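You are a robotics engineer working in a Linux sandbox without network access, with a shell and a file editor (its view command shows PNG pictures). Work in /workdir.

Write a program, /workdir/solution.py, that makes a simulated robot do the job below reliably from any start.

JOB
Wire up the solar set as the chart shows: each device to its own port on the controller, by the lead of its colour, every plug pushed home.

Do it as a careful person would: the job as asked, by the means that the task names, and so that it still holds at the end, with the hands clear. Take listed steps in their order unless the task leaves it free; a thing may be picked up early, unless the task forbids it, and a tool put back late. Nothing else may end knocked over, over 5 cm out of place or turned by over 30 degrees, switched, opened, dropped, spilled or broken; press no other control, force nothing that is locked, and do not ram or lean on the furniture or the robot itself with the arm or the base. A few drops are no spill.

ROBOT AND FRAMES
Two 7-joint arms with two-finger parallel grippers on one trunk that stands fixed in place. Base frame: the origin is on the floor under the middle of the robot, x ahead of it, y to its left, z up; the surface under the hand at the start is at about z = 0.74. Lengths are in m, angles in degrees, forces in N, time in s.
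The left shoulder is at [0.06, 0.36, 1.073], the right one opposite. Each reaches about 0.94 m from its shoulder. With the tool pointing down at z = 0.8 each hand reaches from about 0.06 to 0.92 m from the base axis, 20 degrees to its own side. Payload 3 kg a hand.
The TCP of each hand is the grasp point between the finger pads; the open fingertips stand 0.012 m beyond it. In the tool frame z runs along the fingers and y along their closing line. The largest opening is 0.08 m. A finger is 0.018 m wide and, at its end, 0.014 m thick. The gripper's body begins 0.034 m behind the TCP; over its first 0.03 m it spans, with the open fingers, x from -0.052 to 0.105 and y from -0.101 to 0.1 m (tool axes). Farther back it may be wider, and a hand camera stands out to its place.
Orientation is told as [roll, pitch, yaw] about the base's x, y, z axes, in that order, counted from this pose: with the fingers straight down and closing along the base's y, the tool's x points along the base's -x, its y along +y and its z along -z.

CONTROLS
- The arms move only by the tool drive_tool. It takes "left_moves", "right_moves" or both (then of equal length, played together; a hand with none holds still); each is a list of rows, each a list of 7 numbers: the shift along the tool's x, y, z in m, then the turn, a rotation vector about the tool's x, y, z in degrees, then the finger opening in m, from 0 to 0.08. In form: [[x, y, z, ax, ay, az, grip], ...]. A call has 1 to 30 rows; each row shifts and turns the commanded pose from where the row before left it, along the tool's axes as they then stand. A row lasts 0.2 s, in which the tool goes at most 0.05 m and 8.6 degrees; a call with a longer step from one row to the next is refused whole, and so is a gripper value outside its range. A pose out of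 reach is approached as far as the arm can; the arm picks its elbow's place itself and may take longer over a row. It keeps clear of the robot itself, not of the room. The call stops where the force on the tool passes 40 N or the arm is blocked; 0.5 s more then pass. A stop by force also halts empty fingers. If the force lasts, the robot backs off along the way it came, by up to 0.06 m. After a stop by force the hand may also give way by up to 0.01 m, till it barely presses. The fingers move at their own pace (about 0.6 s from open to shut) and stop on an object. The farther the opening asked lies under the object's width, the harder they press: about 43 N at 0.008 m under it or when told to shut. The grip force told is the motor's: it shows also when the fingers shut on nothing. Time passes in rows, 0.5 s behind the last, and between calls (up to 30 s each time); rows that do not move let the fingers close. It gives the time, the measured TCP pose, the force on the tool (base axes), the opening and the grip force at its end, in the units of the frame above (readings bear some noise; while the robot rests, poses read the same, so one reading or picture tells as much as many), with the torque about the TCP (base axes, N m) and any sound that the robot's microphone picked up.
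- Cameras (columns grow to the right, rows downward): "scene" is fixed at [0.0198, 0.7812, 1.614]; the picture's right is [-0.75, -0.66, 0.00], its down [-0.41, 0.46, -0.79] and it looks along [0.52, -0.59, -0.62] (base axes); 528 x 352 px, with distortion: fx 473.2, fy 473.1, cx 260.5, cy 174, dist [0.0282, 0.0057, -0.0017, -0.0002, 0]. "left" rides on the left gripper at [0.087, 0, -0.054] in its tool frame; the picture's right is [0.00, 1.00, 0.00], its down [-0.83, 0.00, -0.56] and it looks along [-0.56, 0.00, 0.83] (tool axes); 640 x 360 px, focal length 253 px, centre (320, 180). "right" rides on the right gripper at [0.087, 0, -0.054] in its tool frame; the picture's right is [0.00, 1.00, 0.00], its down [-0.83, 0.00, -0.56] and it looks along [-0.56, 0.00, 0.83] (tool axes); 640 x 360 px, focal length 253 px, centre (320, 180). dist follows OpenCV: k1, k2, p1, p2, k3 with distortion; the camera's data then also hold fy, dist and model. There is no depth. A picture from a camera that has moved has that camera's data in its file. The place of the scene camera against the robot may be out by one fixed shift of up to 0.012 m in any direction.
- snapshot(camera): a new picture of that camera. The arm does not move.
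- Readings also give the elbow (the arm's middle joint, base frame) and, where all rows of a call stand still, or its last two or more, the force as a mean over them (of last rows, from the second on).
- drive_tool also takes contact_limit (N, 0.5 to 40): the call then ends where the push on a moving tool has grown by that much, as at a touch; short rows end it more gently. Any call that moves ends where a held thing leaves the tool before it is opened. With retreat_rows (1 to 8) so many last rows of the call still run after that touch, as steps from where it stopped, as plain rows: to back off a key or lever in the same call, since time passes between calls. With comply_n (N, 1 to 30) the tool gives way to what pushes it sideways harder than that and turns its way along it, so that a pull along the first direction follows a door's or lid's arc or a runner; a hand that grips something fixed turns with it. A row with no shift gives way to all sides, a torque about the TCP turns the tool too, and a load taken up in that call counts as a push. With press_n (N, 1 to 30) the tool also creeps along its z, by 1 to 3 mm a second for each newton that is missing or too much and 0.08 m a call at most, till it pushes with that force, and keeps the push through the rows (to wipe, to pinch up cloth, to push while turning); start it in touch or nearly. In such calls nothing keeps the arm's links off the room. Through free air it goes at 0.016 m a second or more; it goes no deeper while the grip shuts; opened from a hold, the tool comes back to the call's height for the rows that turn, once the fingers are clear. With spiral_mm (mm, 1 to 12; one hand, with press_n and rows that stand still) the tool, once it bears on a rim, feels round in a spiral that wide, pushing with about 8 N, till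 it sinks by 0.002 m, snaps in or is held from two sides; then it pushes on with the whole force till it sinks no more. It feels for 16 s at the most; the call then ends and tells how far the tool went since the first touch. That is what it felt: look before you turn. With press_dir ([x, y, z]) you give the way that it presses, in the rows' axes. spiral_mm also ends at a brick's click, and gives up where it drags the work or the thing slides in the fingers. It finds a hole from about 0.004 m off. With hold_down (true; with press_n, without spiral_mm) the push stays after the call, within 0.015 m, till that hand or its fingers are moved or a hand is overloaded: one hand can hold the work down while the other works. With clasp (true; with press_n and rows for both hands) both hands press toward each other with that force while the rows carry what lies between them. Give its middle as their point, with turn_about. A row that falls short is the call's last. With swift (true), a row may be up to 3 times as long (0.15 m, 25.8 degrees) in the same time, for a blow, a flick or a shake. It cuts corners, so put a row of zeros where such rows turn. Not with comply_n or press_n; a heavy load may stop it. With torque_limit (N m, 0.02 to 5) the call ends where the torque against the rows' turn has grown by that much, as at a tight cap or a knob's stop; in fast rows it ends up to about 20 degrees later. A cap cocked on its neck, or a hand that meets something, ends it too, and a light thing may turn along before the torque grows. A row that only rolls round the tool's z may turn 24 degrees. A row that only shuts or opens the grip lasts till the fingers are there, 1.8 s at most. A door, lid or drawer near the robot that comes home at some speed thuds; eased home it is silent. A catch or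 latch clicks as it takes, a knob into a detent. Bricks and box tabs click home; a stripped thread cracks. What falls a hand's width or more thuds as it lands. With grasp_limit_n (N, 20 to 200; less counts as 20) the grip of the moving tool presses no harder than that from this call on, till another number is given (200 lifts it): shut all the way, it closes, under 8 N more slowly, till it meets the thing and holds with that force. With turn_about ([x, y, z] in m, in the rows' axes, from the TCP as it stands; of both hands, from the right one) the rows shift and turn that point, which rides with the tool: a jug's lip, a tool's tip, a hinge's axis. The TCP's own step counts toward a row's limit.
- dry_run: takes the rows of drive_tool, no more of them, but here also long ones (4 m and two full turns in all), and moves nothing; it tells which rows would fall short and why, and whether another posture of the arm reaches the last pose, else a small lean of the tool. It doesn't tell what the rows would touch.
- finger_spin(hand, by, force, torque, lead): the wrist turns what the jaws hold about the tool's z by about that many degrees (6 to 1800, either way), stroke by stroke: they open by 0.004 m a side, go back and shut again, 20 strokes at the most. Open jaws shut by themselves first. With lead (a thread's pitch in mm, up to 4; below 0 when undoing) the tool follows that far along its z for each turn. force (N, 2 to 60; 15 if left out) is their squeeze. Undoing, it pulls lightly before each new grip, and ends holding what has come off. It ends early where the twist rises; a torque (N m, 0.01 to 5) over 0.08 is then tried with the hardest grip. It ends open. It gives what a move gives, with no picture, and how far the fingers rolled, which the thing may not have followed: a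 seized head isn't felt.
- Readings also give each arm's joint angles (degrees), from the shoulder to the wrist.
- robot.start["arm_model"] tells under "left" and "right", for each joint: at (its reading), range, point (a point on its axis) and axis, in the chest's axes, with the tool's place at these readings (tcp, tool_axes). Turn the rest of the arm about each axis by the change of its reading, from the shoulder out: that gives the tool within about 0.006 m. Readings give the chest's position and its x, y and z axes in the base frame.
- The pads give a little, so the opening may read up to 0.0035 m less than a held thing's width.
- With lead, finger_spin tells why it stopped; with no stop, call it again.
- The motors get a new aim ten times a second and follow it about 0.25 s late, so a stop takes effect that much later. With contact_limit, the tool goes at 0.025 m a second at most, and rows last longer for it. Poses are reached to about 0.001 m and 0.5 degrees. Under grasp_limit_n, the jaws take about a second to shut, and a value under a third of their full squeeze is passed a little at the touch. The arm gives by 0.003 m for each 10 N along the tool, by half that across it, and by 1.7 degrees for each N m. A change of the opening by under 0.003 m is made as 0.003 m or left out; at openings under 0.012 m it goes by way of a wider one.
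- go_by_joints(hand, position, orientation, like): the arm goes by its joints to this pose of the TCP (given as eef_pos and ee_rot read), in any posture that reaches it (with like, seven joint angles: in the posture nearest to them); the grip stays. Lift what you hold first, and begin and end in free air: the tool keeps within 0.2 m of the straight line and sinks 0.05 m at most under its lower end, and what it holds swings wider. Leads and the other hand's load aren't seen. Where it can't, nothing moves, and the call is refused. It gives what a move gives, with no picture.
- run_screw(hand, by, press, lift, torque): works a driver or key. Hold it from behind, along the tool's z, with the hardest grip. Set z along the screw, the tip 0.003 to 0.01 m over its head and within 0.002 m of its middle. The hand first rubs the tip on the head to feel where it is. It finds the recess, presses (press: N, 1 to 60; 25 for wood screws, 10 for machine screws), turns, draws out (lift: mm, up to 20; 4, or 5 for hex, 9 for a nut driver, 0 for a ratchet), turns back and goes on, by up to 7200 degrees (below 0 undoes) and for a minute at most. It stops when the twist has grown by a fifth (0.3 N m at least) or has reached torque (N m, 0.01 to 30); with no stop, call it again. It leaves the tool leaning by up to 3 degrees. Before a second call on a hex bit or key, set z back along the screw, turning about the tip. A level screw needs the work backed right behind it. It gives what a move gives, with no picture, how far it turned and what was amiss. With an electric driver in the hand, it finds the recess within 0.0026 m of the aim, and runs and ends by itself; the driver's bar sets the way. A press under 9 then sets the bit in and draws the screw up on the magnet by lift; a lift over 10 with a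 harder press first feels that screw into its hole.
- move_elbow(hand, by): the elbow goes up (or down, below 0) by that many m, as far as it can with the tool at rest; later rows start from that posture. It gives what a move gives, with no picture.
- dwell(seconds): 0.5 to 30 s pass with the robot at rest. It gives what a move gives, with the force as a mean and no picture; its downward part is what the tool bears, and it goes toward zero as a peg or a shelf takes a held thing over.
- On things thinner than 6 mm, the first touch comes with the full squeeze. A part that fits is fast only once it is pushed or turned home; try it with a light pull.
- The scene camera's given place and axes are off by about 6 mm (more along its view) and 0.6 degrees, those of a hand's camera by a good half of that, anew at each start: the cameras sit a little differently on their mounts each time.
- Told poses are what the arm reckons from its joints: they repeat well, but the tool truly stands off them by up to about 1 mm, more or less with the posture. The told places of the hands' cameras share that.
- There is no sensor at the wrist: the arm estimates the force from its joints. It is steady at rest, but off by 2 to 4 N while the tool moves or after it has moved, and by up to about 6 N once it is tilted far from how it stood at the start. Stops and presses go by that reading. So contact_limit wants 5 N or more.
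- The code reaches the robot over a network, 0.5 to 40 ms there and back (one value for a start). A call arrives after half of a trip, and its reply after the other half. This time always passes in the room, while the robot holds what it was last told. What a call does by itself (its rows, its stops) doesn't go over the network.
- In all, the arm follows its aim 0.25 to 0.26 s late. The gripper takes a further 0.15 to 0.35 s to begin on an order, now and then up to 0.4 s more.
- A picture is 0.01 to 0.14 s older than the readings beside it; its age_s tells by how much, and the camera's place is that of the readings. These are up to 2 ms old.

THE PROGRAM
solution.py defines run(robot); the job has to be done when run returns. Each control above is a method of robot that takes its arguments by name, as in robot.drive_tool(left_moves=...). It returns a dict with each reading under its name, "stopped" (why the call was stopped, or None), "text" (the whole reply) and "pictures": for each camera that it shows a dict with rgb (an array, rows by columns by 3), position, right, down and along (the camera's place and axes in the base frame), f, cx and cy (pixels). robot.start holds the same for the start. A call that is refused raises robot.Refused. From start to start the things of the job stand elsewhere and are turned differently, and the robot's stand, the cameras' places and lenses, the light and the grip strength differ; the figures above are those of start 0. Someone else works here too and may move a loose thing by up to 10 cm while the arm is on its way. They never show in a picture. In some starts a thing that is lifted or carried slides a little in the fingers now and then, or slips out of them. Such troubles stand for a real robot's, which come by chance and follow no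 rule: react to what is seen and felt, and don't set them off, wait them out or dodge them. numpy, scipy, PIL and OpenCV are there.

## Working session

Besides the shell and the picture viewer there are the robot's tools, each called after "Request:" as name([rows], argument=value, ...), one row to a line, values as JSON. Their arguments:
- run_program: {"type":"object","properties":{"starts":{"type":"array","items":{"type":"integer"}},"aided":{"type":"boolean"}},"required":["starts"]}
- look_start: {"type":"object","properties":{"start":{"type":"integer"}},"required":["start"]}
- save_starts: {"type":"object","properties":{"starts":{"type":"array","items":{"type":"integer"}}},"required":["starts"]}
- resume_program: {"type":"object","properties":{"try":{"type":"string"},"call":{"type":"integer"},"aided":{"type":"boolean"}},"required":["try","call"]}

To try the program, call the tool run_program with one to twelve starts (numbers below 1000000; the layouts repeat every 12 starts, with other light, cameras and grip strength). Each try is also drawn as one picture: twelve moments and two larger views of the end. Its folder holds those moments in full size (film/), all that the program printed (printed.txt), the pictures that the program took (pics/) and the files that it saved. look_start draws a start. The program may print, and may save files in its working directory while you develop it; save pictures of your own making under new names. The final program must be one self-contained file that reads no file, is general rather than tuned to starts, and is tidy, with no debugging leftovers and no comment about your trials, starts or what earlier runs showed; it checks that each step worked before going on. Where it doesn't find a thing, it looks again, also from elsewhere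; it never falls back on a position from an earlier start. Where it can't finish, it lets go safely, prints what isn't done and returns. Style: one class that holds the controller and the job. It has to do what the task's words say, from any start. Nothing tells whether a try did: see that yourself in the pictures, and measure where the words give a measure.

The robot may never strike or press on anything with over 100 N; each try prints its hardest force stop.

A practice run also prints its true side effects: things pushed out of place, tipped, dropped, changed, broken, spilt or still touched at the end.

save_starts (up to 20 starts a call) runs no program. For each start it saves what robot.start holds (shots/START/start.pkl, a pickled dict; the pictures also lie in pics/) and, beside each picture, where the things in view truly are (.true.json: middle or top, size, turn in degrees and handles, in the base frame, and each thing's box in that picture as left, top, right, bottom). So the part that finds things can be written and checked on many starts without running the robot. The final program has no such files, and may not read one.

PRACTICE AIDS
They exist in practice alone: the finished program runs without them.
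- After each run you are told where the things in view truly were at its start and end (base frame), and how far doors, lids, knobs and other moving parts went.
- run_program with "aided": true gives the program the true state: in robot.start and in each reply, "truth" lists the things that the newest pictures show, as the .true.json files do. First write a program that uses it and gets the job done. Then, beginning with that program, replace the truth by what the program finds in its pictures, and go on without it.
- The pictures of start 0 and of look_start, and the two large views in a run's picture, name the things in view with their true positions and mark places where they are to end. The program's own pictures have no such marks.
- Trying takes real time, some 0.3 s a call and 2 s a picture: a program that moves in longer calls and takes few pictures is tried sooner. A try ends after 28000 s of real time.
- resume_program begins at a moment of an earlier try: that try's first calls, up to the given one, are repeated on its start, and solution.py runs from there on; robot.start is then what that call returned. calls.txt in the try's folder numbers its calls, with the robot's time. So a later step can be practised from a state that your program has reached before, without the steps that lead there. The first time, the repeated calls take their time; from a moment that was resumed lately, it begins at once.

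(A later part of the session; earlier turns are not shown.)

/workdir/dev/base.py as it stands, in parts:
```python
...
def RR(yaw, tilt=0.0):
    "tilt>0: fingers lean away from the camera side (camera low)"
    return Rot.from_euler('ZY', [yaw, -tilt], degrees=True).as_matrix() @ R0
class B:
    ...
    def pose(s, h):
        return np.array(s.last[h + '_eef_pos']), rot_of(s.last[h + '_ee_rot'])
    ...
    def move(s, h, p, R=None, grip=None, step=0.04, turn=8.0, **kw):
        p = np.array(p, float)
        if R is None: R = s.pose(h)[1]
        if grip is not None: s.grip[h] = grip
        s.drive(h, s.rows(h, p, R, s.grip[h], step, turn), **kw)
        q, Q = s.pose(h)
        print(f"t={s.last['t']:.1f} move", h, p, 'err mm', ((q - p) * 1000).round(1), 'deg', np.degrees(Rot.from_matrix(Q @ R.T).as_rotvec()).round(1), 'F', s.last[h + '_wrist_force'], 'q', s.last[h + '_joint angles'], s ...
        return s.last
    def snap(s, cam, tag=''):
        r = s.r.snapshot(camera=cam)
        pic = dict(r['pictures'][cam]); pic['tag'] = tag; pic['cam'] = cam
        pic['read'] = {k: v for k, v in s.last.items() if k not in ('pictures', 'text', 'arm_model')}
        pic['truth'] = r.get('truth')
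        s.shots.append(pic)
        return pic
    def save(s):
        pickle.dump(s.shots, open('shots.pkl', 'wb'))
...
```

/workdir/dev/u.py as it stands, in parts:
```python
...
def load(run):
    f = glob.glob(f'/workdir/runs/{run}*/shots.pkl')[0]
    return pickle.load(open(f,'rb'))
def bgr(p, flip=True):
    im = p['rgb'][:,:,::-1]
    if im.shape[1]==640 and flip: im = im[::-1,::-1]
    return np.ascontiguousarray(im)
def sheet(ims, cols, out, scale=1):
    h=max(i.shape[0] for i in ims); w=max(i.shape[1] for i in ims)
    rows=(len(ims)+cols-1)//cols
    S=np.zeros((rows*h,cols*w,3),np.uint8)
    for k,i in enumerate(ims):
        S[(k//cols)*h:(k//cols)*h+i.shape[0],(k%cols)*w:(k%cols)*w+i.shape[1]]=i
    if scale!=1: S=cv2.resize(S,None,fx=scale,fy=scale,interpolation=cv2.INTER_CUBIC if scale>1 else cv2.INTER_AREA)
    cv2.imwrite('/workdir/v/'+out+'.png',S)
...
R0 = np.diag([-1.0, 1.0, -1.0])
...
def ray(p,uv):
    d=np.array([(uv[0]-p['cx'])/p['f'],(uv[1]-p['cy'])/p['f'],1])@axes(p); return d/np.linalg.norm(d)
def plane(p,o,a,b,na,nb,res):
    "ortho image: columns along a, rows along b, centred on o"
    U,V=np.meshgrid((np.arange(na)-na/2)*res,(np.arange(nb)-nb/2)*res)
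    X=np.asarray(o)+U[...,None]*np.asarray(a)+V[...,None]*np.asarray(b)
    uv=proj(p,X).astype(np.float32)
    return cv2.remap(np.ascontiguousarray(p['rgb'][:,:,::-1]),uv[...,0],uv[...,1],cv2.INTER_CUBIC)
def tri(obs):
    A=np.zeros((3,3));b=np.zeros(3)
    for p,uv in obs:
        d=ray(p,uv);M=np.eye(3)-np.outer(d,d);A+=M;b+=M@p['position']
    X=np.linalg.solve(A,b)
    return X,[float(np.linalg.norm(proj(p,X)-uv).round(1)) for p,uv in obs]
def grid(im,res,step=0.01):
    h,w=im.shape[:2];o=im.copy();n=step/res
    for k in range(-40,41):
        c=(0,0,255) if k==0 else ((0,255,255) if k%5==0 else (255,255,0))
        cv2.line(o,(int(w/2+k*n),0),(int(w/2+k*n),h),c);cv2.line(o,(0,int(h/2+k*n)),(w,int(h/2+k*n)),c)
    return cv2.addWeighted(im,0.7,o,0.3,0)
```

View /workdir/v/a.png

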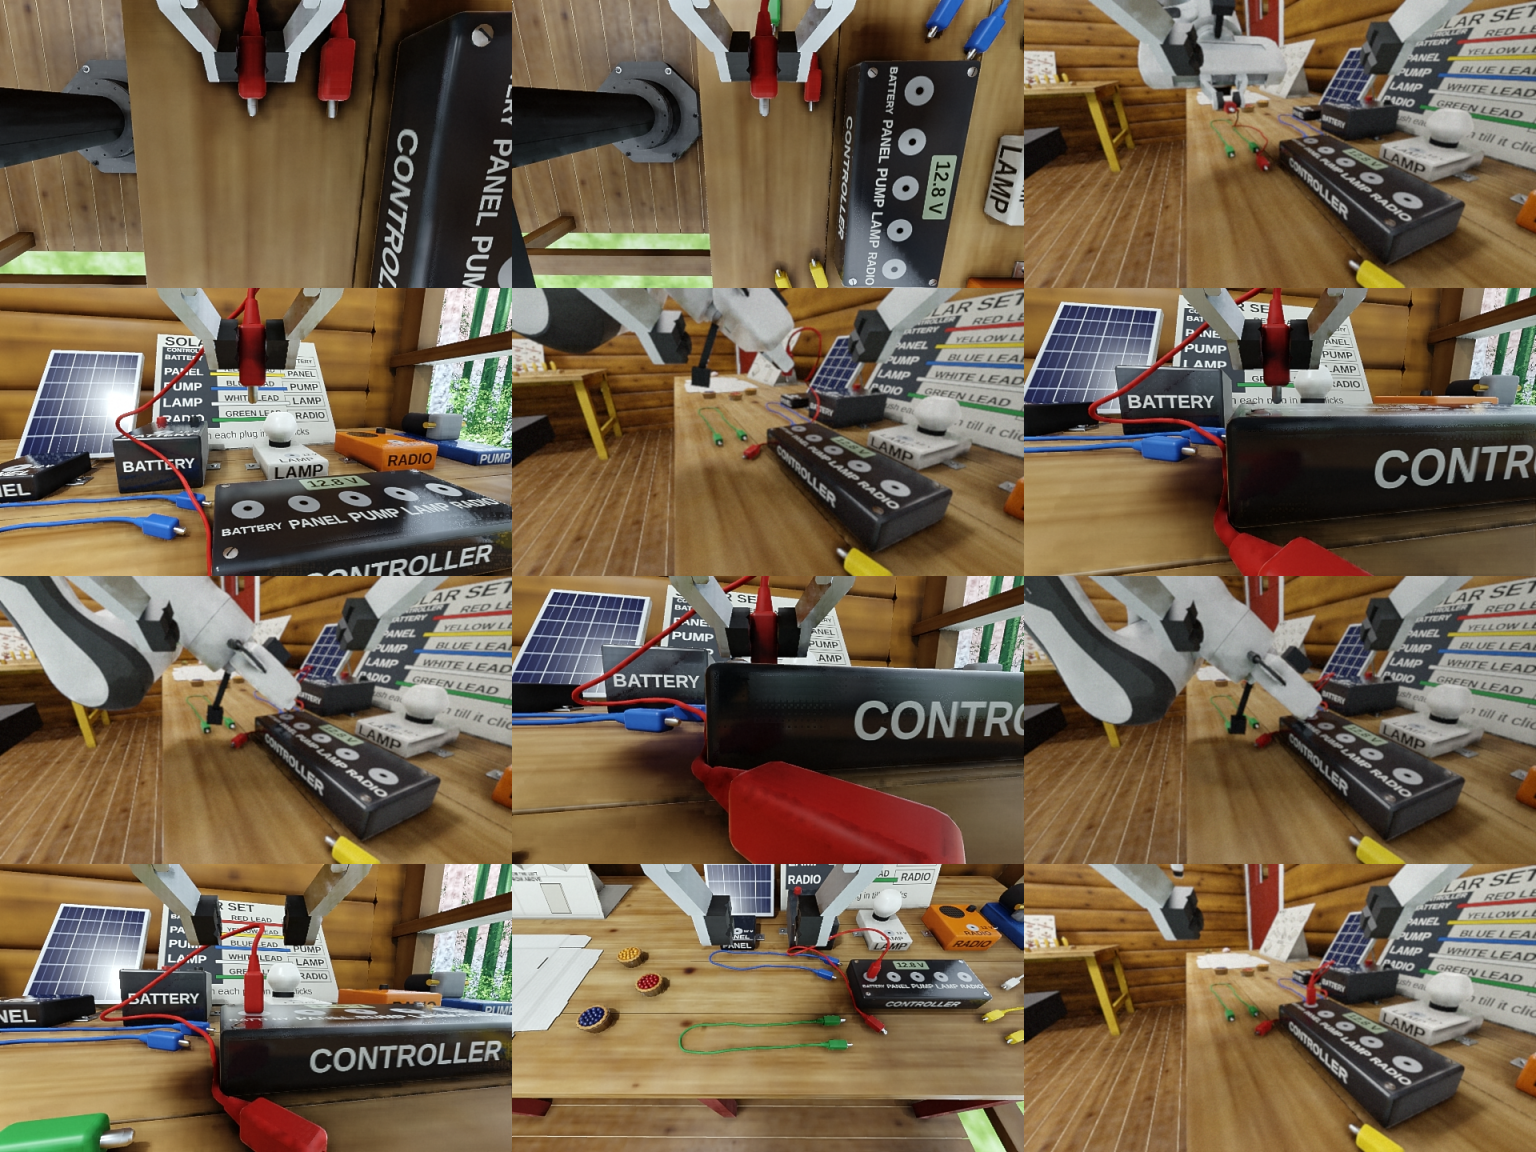

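```bash
cd /workdir; cat > dev/e3.py <<'EOF'
def path_rows(poses, grip, step, turn):
    rows=[]
    for (p0,y0,t0),(p1,y1,t1) in zip(poses,poses[1:]):
        p0=np.array(p0);p1=np.array(p1)
        n=int(max(1,np.ceil(np.linalg.norm(p1-p0)/step),np.ceil(np.hypot(y1-y0,t1-t0)/turn)))
        for i in range(n):
            Ra=RR(y0+(y1-y0)*i/n,t0+(t1-t0)*i/n);Rb=RR(y0+(y1-y0)*(i+1)/n,t0+(t1-t0)*(i+1)/n)
            rows.append([*map(float,Ra.T@(p1-p0)/n),*map(float,Rot.from_matrix(Ra.T@Rb).as_rotvec(degrees=True)),grip])
    return rows
def run(robot):
    b = B(robot)
    b.move('right',[0.40,-0.42,1.05],RR(0))
    b.move('left',[0.45,0.35,1.05],RR(0))
    for k in range(4):
        r=robot.dwell(seconds=0.5); print(r['t'],r['left_eef_pos'],r['left_ee_rot'],r['chest position'])
    b.last=r
    p0=b.pose('left')[0]
    def dr(h,poses):
        t=time.time()
        rows=path_rows([(b.pose(h)[0],0,0)]+poses,0.08,0.3,30)
        try:
            r=robot.dry_run(**{h+'_moves':rows})
            print(len(rows),poses,'\n   ',round(time.time()-t,2),{k:v for k,v in r.items() if k not in('truth',)})
        except robot.Refused as e: print('refused',e)
    dr('left',[([0.55,0.07,0.85],90,-45),([0.55,0.07,0.757],90,-45),([0.55,0.07,0.87],90,-45),([0.66,0.06,0.87],-10,45),([0.666,0.06,0.796],-10,45)])
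    dr('left',[([0.55,0.07,0.85],180,-45),([0.55,0.07,0.757],180,-45)])
    dr('left',[([0.55,0.07,0.85],-180,-45),([0.55,0.07,0.757],-180,-45)])
    dr('left',[([0.8,-0.38,0.85],-40,45)])
    dr('left',[([0.5,0.2,0.8],0,60)])
    dr('left',[([0.45,-0.3,1.0],0,0)])
    dr('right',[([0.55,0.14,0.85],90,0),([0.55,0.14,0.753],90,0)])
    dr('right',[([0.55,0.14,0.85],90,-45),([0.55,0.14,0.753],90,-45)])
    r=robot.go_by_joints(hand='left',position=[0.45,0.35,1.05],orientation=[0,0,0],like=[0,-20,0,135,0,60,0]); print(r['text'])
    b.last=r
    # wide pictures of the room
    b.move('right',[0.55,-0.30,1.10],RR(-45,35)); b.last=robot.dwell(seconds=0.7); b.snap('right')
    b.move('right',[0.45,-0.35,1.00],RR(-45,35)); b.last=robot.dwell(seconds=0.7); b.snap('right')
    b.move('right',[0.40,-0.42,1.05],RR(0))
    b.move('left',[0.55,0.10,1.15],RR(0,30)); b.last=robot.dwell(seconds=0.7); b.snap('left')
    b.move('left',[0.60,0.30,1.00],RR(0,30)); b.last=robot.dwell(seconds=0.7); b.snap('left')
    b.save()
EOF
cat dev/base.py dev/e3.py > solution.py
```

```text
(no output)
```

Request:
run_program(starts=[0])

```text
start 0: the program ran to its end; ended at 24 s after 28 calls; force stops 0; side effects: none; picture: runs/004_start0/film.png
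truly, at the start (base frame, m): red lead middle [0.611, 0.204, 0.743]; red plug middle [0.546, 0.066, 0.747], turned 66.0 degrees; red plug middle [0.59, 0.066, 0.747], turned 57.0 degrees; yellow lead middle [0.609, -0.307, 0.743]; yellow plug middle [0.566, -0.17, 0.747], turned 115.0 degrees; yellow plug middle [0.607, -0.155, 0.747], turned 100.0 degrees; blue lead middle [0.758, 0.263, 0.743]; blue plug middle [0.709, 0.131, 0.747], turned 53.0 degrees; blue plug middle [0.749, 0.111, 0.747], turned 70.0 degrees; white lead middle [0.736, -0.378, 0.743]; white plug middle [0.645, -0.259, 0.747], turned 116.0 degrees; white plug middle [0.684, -0.238, 0.747], turned 122.0 degrees; green lead middle [0.567, 0.284, 0.743]; green plug middle [0.553, 0.136, 0.747], turned 98.0 degrees; green plug middle [0.597, 0.138, 0.747], turned 120.0 degrees
truly, at the end (base frame, m): red lead middle [0.611, 0.204, 0.743]; red plug middle [0.546, 0.066, 0.747], turned 66.0 degrees; red plug middle [0.59, 0.066, 0.747], turned 57.0 degrees; yellow lead middle [0.609, -0.307, 0.743]; yellow plug middle [0.566, -0.17, 0.747], turned 115.0 degrees; yellow plug middle [0.607, -0.155, 0.747], turned 100.0 degrees; blue lead middle [0.758, 0.263, 0.743]; blue plug middle [0.709, 0.131, 0.747], turned 53.0 degrees; blue plug middle [0.749, 0.111, 0.747], turned 70.0 degrees; white lead middle [0.736, -0.378, 0.743]; white plug middle [0.645, -0.259, 0.747], turned 116.0 degrees; white plug middle [0.684, -0.238, 0.747], turned 122.0 degrees; green lead middle [0.567, 0.284, 0.743]; green plug middle [0.553, 0.136, 0.747], turned 98.0 degrees; green plug middle [0.597, 0.138, 0.747], turned 120.0 degrees; lingonberry tartlet middle [0.675, 0.48, 0.752], turned -43.0 degrees
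.0, 0.0] degrees about the base axes)', 'left hand would fall short': 'row 3 (row 3: the arm would meet the other arm; short by 0.015 m and 0.0 degrees; no clear posture reaches the last pose from here; it does with the tool turned by [-15.0, 0.0, 0.0] degrees about the base axes)', 'pictures': {}}
4 [([0.55, 0.14, 0.85], 90, 0), ([0.55, 0.14, 0.753], 90, 0)] 
    0.09 {'stopped': None, 'text': 'every row is in reach', 'every row is in reach': '', 'pictures': {}}
5 [([0.55, 0.14, 0.85], 90, -45), ([0.55, 0.14, 0.753], 90, -45)] 
    0.42 {'stopped': None, 'text': 'right hand would fall short: row 4, 5 (row 4: the arm would meet the other arm; short by 0.038 m and 6.0 degrees; no clear posture reaches the last pose from here; it does with the tool turned by [30.0, 0.0, 0.0] degrees about the base axes)', 'right hand would fall short': 'row 4, 5 (row 4: the arm would meet the other arm; short by 0.038 m and 6.0 degrees; no clear posture reaches the last pose from here; it does with the tool turned by [30.0, 0.0, 0.0] degrees about the base axes)', 'pictures': {}}
t: 8.8
left_eef_pos: [0.4499, 0.3497, 1.0503]
left_ee_rot: [0.0, 0.0, 0.0]
left_wrist_force: [-0.1, 0.6, 2.0]
left_moment: [-0.1, -0.02, 0.02]
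left_opening: 0.08
left_finger_force: 0.0
left_joint angles: [-12.4, -27.1, 13.3, 148.6, 7.1, 58.1, -4.3]
left_elbow: [-0.0071, 0.3259, 1.3911]
right_eef_pos: [0.3997, -0.4199, 1.0502]
right_ee_rot: [0.0, 0.1, 0.0]
right_wrist_force: [0.0, 0.0, -1.3]
right_moment: [0.09, 0.06, -0.01]
right_opening: 0.08
right_finger_force: 0.1
right_joint angles: [0.7, -36.1, -10.3, 155.5, -6.9, 60.4, -4.2]
right_elbow: [-0.0599, -0.3758, 1.3761]
chest position: [-0.0, 0.0001, 1.0729]
chest axes: [[1.0, 0.0, 0.0], [0.0, 1.0, 0.0], [0.0, 0.0, 1.0]]
t=11.1 move right [ 0.55 -0.3   1.1 ] err mm [ 0.2 -0.2  0.4] deg [-0.2 -0.3 -0.1] F [0.2, 1.8, -1.5] q [-19.2, -21.5, 31.2, 141.3, -28.5, 40.6, 76.4] 
t=13.8 move right [ 0.45 -0.35  1.  ] err mm [-0.9  0.1  0.5] deg [ 0.   0.1 -0.2] F [0.5, 0.7, -1.0] q [-19.3, -32.7, 27.8, 166.5, -31.9, 24.2, 79.7] 
t=17.1 move right [ 0.4  -0.42  1.05] err mm [ 0.3 -0.4  0. ] deg [ 0.  -0.2  0.4] F [1.1, 1.1, 0.0] q [8.1, -37.1, -17.5, 155.4, -12.0, 60.7, -0.5] 
t=19.2 move left [0.55 0.1  1.15] err mm [-0.1  0.6  0.3] deg [-0.1  0.2  0.4] F [3.3, 1.5, 0.0] q [-14.4, -18.5, 42.3, 131.0, -3.2, 36.5, 31.8] 
t=22.3 move left [0.6 0.3 1. ] err mm [ 1.2 -0.2 -0.1] deg [ 0.1 -0.1 -0.1] F [2.1, 0.1, 0.5] q [-23.5, -3.0, 28.9, 145.4, -11.0, 7.4, 16.1]
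```

```bash
cd /workdir; grep -v "^right_\|^chest" runs/004_start0/printed.txt | cut -c1-900; cd dev; python3 -c "
from u import *
s=load('004')
sheet([bgr(p) for p in s],2,'a')
"
```

```text
t=1.9 move right [ 0.4  -0.42  1.05] err mm [-0.9 -0.2 -0.1] deg [0.3 0.  0. ] F [0.9, 0.6, -1.0] q [0.7, -36.3, -10.4, 155.7, -6.8, 60.4, -4.5] 
t=3.4 move left [0.45 0.35 1.05] err mm [-0.2  0.4 -0.6] deg [-0.2  0.  -0.1] F [1.0, -1.1, 0.9] q [6.8, -26.5, -5.2, 148.8, -2.5, 57.6, 3.3] 
4.4 [0.4501, 0.3497, 1.0499] [0.0, 0.0, 0.0] [-0.0, 0.0001, 1.0729]
5.4 [0.4501, 0.3497, 1.0499] [0.0, 0.0, 0.0] [-0.0, 0.0001, 1.0729]
6.5 [0.4501, 0.3497, 1.0499] [0.0, 0.0, 0.0] [-0.0, 0.0001, 1.0729]
7.5 [0.4501, 0.3497, 1.0499] [0.0, 0.0, 0.0] [-0.0, 0.0001, 1.0729]
12 [([0.55, 0.07, 0.85], 90, -45), ([0.55, 0.07, 0.757], 90, -45), ([0.55, 0.07, 0.87], 90, -45), ([0.66, 0.06, 0.87], -10, 45), ([0.666, 0.06, 0.796], -10, 45)] 
    0.1 {'stopped': None, 'text': 'every row is in reach', 'every row is in reach': '', 'pictures': {}}
8 [([0.55, 0.07, 0.85], 180, -45), ([0.55, 0.07, 0.757], 180, -45)] 
    0.09 {'stopped': None, 'text': 'every row is in reach', 'every row is in reach': '', 'pictures': {}}
8 [([0.55, 0.07, 0.85], -180, -45), ([0.55, 0.07, 0.757], -180, -45)] 
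    0.1 {'stopped': None, 'text': 'every row is in reach', 'every row is in reach': '', 'pictures': {}}
3 [([0.8, -0.38, 0.85], -40, 45)] 
    0.42 {'stopped': None, 'text': 'left hand would fall short: row 3 (row 3: the arm is stretched; short by 0.151 m and 11.0 degrees; no clear posture reaches the last pose from here)', 'left hand would fall short': 'row 3 (row 3: the arm is stretched; short by 0.151 m and 11.0 degrees; no clear posture reaches the last pose from here)', 'pictures': {}}
2 [([0.5, 0.2, 0.8], 0, 60)] 
    0.2 {'stopped': None, 'text': 'every row is in reach', 'every row is in reach': '', 'pictures': {}}
3 [([0.45, -0.3, 1.0], 0, 0)] 
    0.38 {'stopped': None, 'text': 'left hand would fall short: row 3 (row 3: the arm would meet the other arm; short by 0.015 m and 0.0 degrees; no clear posture reaches the last pose from here; it does with the tool turned by [-15.0, 0.0, 0.0] degrees about the base axes)', 'left hand would fall short': 'row 3 (row 3: the arm would meet the other arm; short by 0.015 m and 0.0 degrees; no clear posture reaches the last pose from here; it does with the tool turned by [-15.0, 0.0, 0.0] degrees about the base axes)', 'pictures': {}}
4 [([0.55, 0.14, 0.85], 90, 0), ([0.55, 0.14, 0.753], 90, 0)] 
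    0.09 {'stopped': None, 'text': 'every row is in reach', 'every row is in reach': '', 'pictures': {}}
5 [([0.55, 0.14, 0.85], 90, -45), ([0.55, 0.14, 0.753], 90, -45)] 
    0.42 {'stopped': None, 'text': 'right hand would fall short: row 4, 5 (row 4: the arm would meet the other arm; short by 0.038 m and 6.0 degrees; no clear posture reaches the last pose from here; it does with the tool turned by [30.0, 0.0, 0.0] degrees about the base axes)', 'right hand would fall short': 'row 4, 5 (row 4: the arm would meet the other arm; short by 0.038 m and 6.0 degrees; no clear posture reaches the last pose from here; it does with the tool turned by [30.0, 0.0, 0.0] degrees about the base axes)', 'pictures': {}}
t: 8.8
left_eef_pos: [0.4499, 0.3497, 1.0503]
left_ee_rot: [0.0, 0.0, 0.0]
left_wrist_force: [-0.1, 0.6, 2.0]
left_moment: [-0.1, -0.02, 0.02]
left_opening: 0.08
left_finger_force: 0.0
left_joint angles: [-12.4, -27.1, 13.3, 148.6, 7.1, 58.1, -4.3]
left_elbow: [-0.0071, 0.3259, 1.3911]
t=11.1 move right [ 0.55 -0.3   1.1 ] err mm [ 0.2 -0.2  0.4] deg [-0.2 -0.3 -0.1] F [0.2, 1.8, -1.5] q [-19.2, -21.5, 31.2, 141.3, -28.5, 40.6, 76.4] 
t=13.8 move right [ 0.45 -0.35  1.  ] err mm [-0.9  0.1  0.5] deg [ 0.   0.1 -0.2] F [0.5, 0.7, -1.0] q [-19.3, -32.7, 27.8, 166.5, -31.9, 24.2, 79.7] 
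t=17.1 move right [ 0.4  -0.42  1.05] err mm [ 0.3 -0.4  0. ] deg [ 0.  -0.2  0.4] F [1.1, 1.1, 0.0] q [8.1, -37.1, -17.5, 155.4, -12.0, 60.7, -0.5] 
t=19.2 move left [0.55 0.1  1.15] err mm [-0.1  0.6  0.3] deg [-0.1  0.2  0.4] F [3.3, 1.5, 0.0] q [-14.4, -18.5, 42.3, 131.0, -3.2, 36.5, 31.8] 
t=22.3 move left [0.6 0.3 1. ] err mm [ 1.2 -0.2 -0.1] deg [ 0.1 -0.1 -0.1] F [2.1, 0.1, 0.5] q [-23.5, -3.0, 28.9, 145.4, -11.0, 7.4, 16.1] 
```

View /workdir/v/a.png

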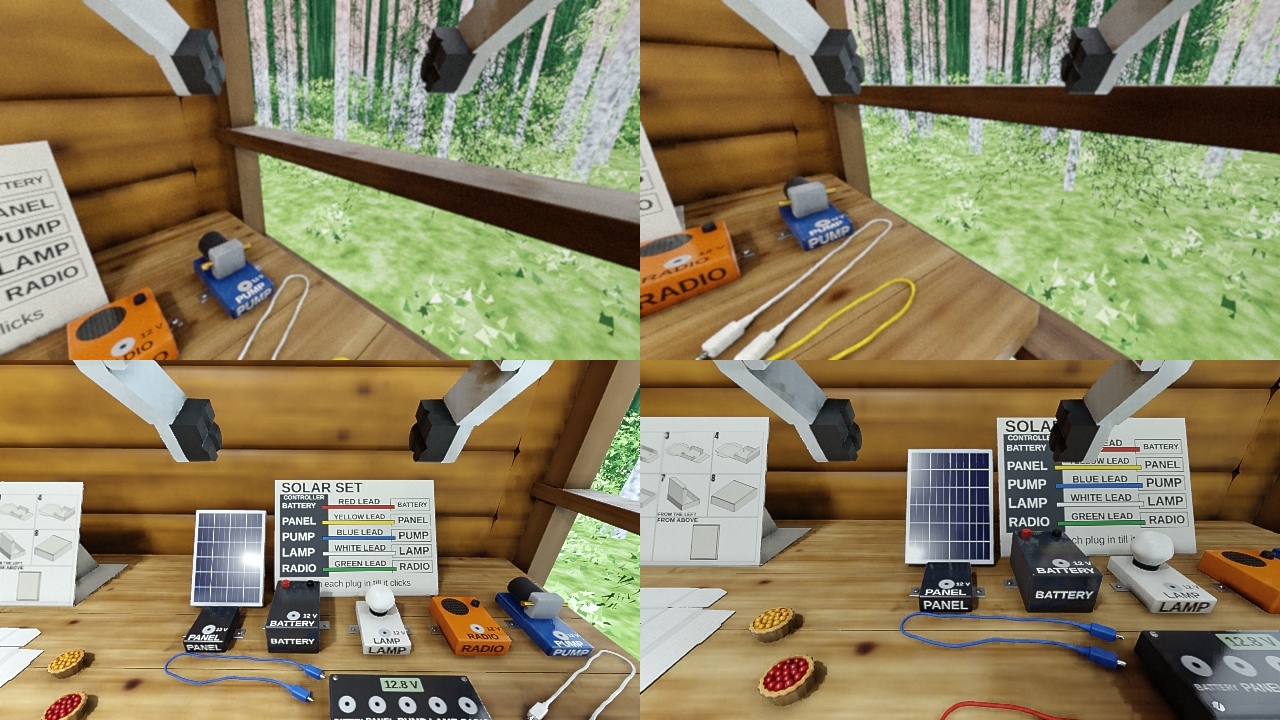

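```bash
cd /workdir/dev; python3 -c "
from u import *
s=load('002'); r=load('004')
F=lambda S,i,x,y:(S[i],np.array([639-x%640,359-y%360]))
def onz(o,z):
    d=ray(*o);return o[0]['position']+d*(z-o[0]['position'][2])/d[2]
print('rail end top near',tri([F(r,0,221,129),F(r,1,826,88),F(r,2,531,487)]))
print('rail end bottom',tri([F(r,0,233,146),F(r,1,831,103),F(r,2,534,499)]))
for o in [F(r,0,639,223),F(r,0,500,192),F(r,1,1279,87)]: print('rail pt', onz(o,1.0), onz(o,0.99),onz(o,1.01))
print('table corners',onz(F(r,1,1039,307),0.74),onz(F(r,1,833,174),0.74),onz(F(r,0,226,212),0.74))
print('panel TL',tri([F(r,2,196,510),F(r,3,908,449)]),'TR',tri([F(r,2,266,511),F(r,3,992,450)]),'BL',tri([F(r,2,191,606),F(r,3,905,564)]),'BR',tri([F(r,2,264,606),F(r,3,995,564)]))
print('chart TL',tri([F(r,2,275,480),F(r,3,997,418)]),'TR',tri([F(r,2,434,480),F(r,3,1185,417)]),'BR',tri([F(r,2,439,595),F(r,3,1196,553)]))
ims=[]
for p,c,z in [(s[1],(0.845,0.323),0.767),(s[2],(0.845,0.15),0.807),(s[2],(0.845,-0.03),0.767),(s[8],(0.845,-0.21),0.782),(s[8],(0.845,-0.38),0.767),(s[4],(0.675,-0.03),0.777)]:
    ims.append(grid(plane(p,[c[0],c[1],z],[0,-1,0],[-1,0,0],500,400,0.0005),0.0005))
sheet(ims,3,'a')
"
```

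```text
rail end top near (array([ 1.231 , -0.5654,  0.9686]), [0.3, 3.8, 4.8])
rail end bottom (array([ 1.2088, -0.5737,  0.9266]), [4.9, 4.0, 3.4])
rail pt [ 0.4277 -0.5063  1.    ] [ 0.4223 -0.5355  0.99  ] [ 0.4331 -0.477   1.01  ]
rail pt [ 0.5118 -0.5025  1.    ] [ 0.5153 -0.5313  0.99  ] [ 0.5082 -0.4737  1.01  ]
rail pt [0.4236 0.237  1.    ] [ 0.3282 -0.8403  0.99  ] [0.5189 1.3144 1.01  ]
table corners [ 0.4722 -0.5133  0.74  ] [ 1.143  -0.5176  0.74  ] [ 1.1482 -0.5094  0.74  ]
panel TL (array([1.0359, 0.4025, 0.946 ]), [0.0, 0.0]) TR (array([1.0413, 0.2327, 0.9428]), [0.3, 0.3]) BL (array([0.9189, 0.4044, 0.7476]), [0.3, 0.3]) BR (array([0.9195, 0.2308, 0.7475]), [0.0, 0.0])
chart TL (array([1.1137, 0.2171, 1.0023]), [0.2, 0.2]) TR (array([ 1.1258, -0.2047,  1.0025]), [0.3, 0.4]) BR (array([ 0.9774, -0.2107,  0.7381]), [0.4, 0.5])
```

View /workdir/v/a.png

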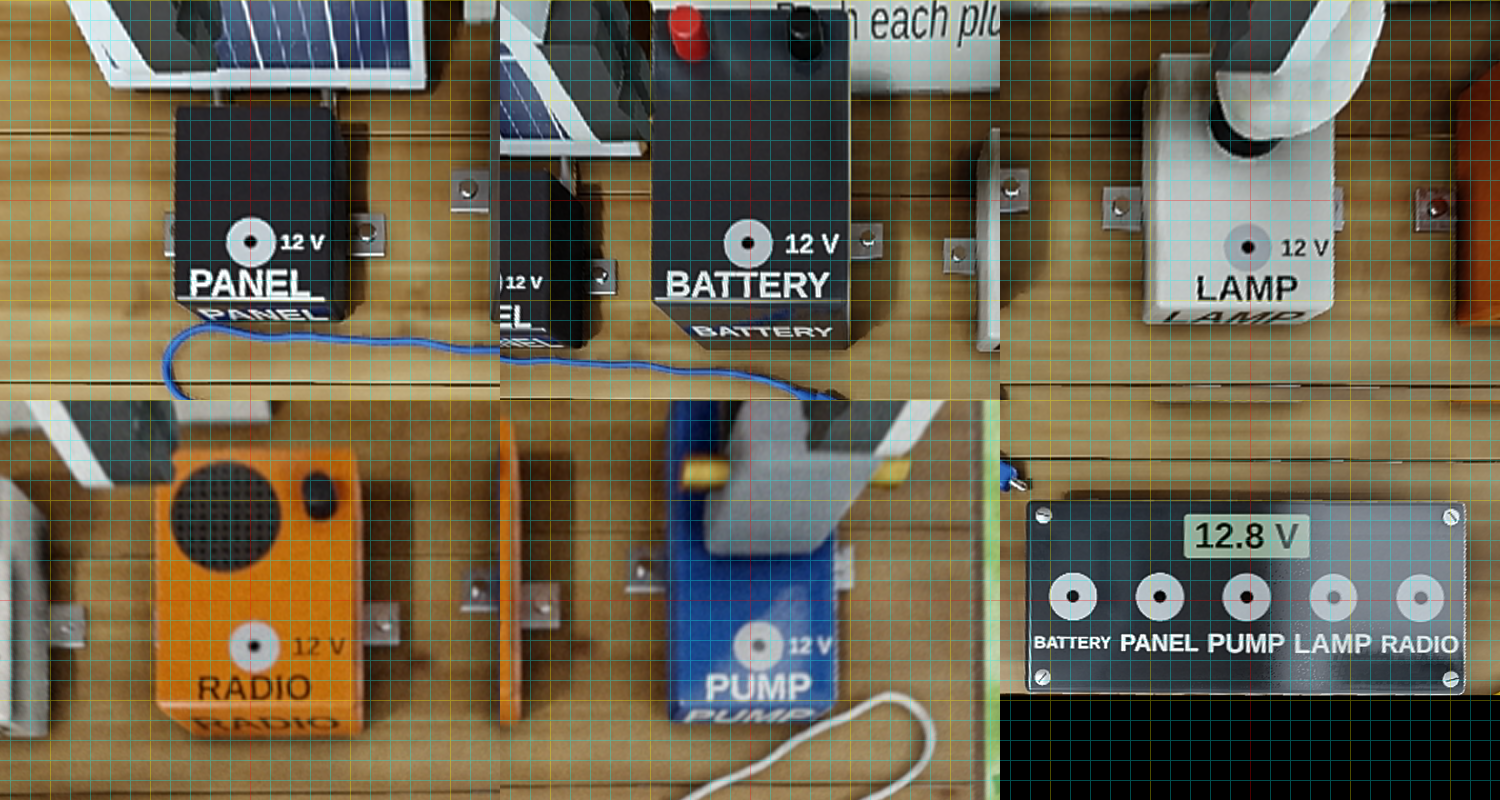

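```bash
cd /workdir/dev; cat > kin.py <<'EOF'
from u import *
S0=pickle.load(open('/workdir/shots/0/start.pkl','rb'))
def RR(yaw, tilt=0.0): return Rot.from_euler('ZY', [yaw, -tilt], degrees=True).as_matrix() @ R0
def fk(h,q):
    m=S0['arm_model'][h]; q=np.atleast_2d(q); N=len(q)
    R=np.tile(np.eye(3),(N,1,1)); t=np.tile(np.array(S0['chest position']),(N,1)); P=[];A=[]
    for i in range(7):
        p=np.array(m['point'][i]);a=np.array(m['axis'][i])
        P.append(R@p+t);A.append(R@a)
        Ri=Rot.from_rotvec(np.radians(q[:,i]-m['at'][i])[:,None]*a).as_matrix()
        t=t+np.einsum('nij,nj->ni',R,p-Ri@p);R=R@Ri
    return R@np.array(m['tcp'])+t,R@np.array(m['tool_axes']).T,np.stack(P,1),np.stack(A,1)
def ik(h,p,R,q,it=60,gain=0.3):
    rng=np.array(S0['arm_model'][h]['range']);q=np.array(np.atleast_2d(q),float)
    for k in range(it):
        x,Q,P,A=fk(h,q)
        e=np.hstack([p-x,0.3*Rot.from_matrix(R@Q.transpose(0,2,1)).as_rotvec()])
        J=np.concatenate([np.cross(A,x[:,None]-P),0.3*A],2).transpose(0,2,1)
        Ji=J.transpose(0,2,1)@np.linalg.inv(J@J.transpose(0,2,1)+1e-4*np.eye(6))
        z=np.clip(rng[:,0]+25-q,0,None)-np.clip(q-rng[:,1]+25,0,None)
        z=np.radians(z)*gain*(k<it-8)
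        dq=np.einsum('nij,nj->ni',Ji,e-np.einsum('nij,nj->ni',J,z))+z
        q=np.clip(q+np.clip(np.degrees(dq),-12,12),rng[:,0],rng[:,1])
    return q,np.linalg.norm(e,axis=1),np.minimum(q-rng[:,0],rng[:,1]-q).min(1)
if __name__=='__main__':
    print(fk('left',[55.9,52.0,-27.6,118.0,8.3,-27.3,27.6])[0])
    for C in [(0.675,-0.03),(0.615,-0.115)]:
      for name,h,d,z in [('p0','left',(0,0.087),0.777),('p2','left',(0,0),0.777),('p4','left',(0,-0.087),0.777),('panel','left',(0.148,0.353),0.767),('batt','left',(0.148,0.18),0.807),('lamp','left',(0.148,0),0.767),('radio','left',(0.148,-0.18),0.78),('p1','right',(0,0.0435),0.777),('p3','right',(0,-0.0435),0.777),('lamp','right',(0.148,0),0.767),('radio','right',(0.148,-0.18),0.78),('pump','right',(0.148,-0.35),0.767)]:
        out=[]
        for yaw in range(-90,91,15):
            R=RR(yaw,45);p=np.array([C[0]+d[0],C[1]+d[1],z])-R@[0.004,0,0.0205]
            q0=np.array([[15,20,0,120,0,20,15+(yaw if h=='left' else -yaw)]],float)
            q,e,m=ik(h,p,R,q0,gain=0.0)
            out.append(f'{yaw}:'+('--' if e[0]>0.002 else f'{m[0]:.0f}'))
        print(C,name,h,' '.join(out))
EOF
python3 kin.py
```

```text
[[0.6639 0.0594 0.796 ]]
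(0.675, -0.03) p0 left -90:46 -75:41 -60:23 -45:9 -30:3 -15:6 0:16 15:31 30:26 45:9 60:1 75:0 90:0
(0.675, -0.03) p2 left -90:42 -75:39 -60:22 -45:11 -30:9 -15:14 0:27 15:35 30:23 45:9 60:2 75:-- 90:--
(0.675, -0.03) p4 left -90:37 -75:36 -60:25 -45:16 -30:17 -15:25 0:32 15:31 30:22 45:12 60:-- 75:-- 90:--
(0.675, -0.03) panel left -90:26 -75:33 -60:33 -45:32 -30:26 -15:16 0:13 15:19 30:32 45:25 60:17 75:10 90:6
(0.675, -0.03) batt left -90:32 -75:37 -60:38 -45:34 -30:23 -15:19 0:23 15:35 30:35 45:23 60:16 75:-- 90:--
(0.675, -0.03) lamp left -90:-- -75:22 -60:26 -45:28 -30:29 -15:28 0:25 15:22 30:15 45:-- 60:-- 75:-- 90:--
(0.675, -0.03) radio left -90:-- -75:-- -60:-- -45:-- -30:-- -15:-- 0:-- 15:-- 30:-- 45:-- 60:-- 75:-- 90:--
(0.675, -0.03) p1 right -90:-- -75:0 -60:2 -45:9 -30:24 -15:36 0:24 15:13 30:7 45:11 60:22 75:39 90:43
(0.675, -0.03) p3 right -90:0 -75:0 -60:0 -45:9 -30:27 -15:29 0:14 15:4 30:2 45:10 60:24 75:42 90:46
(0.675, -0.03) lamp right -90:-- -75:-- -60:-- -45:17 -30:26 -15:27 0:30 15:25 30:24 45:31 60:29 75:27 90:19
(0.675, -0.03) radio right -90:-- -75:10 -60:15 -45:23 -30:36 -15:28 0:18 15:16 30:22 45:35 60:35 75:35 90:30
(0.675, -0.03) pump right -90:7 -75:11 -60:19 -45:29 -30:27 -15:16 0:13 15:18 30:30 45:32 60:33 75:32 90:22
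(0.615, -0.115) p0 left -90:46 -75:29 -60:14 -45:3 -30:2 -15:10 0:23 15:37 30:20 45:4 60:0 75:0 90:--
(0.615, -0.115) p2 left -90:41 -75:29 -60:16 -45:9 -30:11 -15:21 0:34 15:34 30:18 45:6 60:0 75:-- 90:--
(0.615, -0.115) p4 left -90:36 -75:33 -60:21 -45:17 -30:22 -15:31 0:28 15:28 30:19 45:-- 60:-- 75:-- 90:--
(0.615, -0.115) panel left -90:39 -75:41 -60:36 -45:27 -30:14 -15:6 0:8 15:18 30:32 45:18 60:9 75:2 90:0
(0.615, -0.115) batt left -90:40 -75:42 -60:38 -45:24 -30:16 -15:16 0:24 15:38 30:28 45:17 60:10 75:7 90:--
(0.615, -0.115) lamp left -90:21 -75:26 -60:28 -45:29 -30:27 -15:28 0:24 15:21 30:-- 45:-- 60:-- 75:-- 90:--
(0.615, -0.115) radio left -90:-- -75:-- -60:-- -45:-- -30:-- -15:-- 0:-- 15:-- 30:-- 45:-- 60:-- 75:-- 90:--
(0.615, -0.115) p1 right -90:0 -75:0 -60:0 -45:5 -30:27 -15:26 0:10 15:-- 30:-- 45:1 60:15 75:33 90:50
(0.615, -0.115) p3 right -90:0 -75:0 -60:0 -45:8 -30:31 -15:15 0:0 15:-- 30:-- 45:4 60:20 75:38 90:54
(0.615, -0.115) lamp right -90:-- -75:3 -60:8 -45:15 -30:31 -15:30 0:17 15:10 30:12 45:22 60:36 75:38 90:37
(0.615, -0.115) radio right -90:0 -75:4 -60:10 -45:20 -30:27 -15:13 0:6 15:8 30:17 45:32 60:39 75:43 90:41
(0.615, -0.115) pump right -90:4 -75:9 -60:16 -45:29 -30:14 -15:6 0:7 15:16 30:30 45:34 60:36 75:38 90:33
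```

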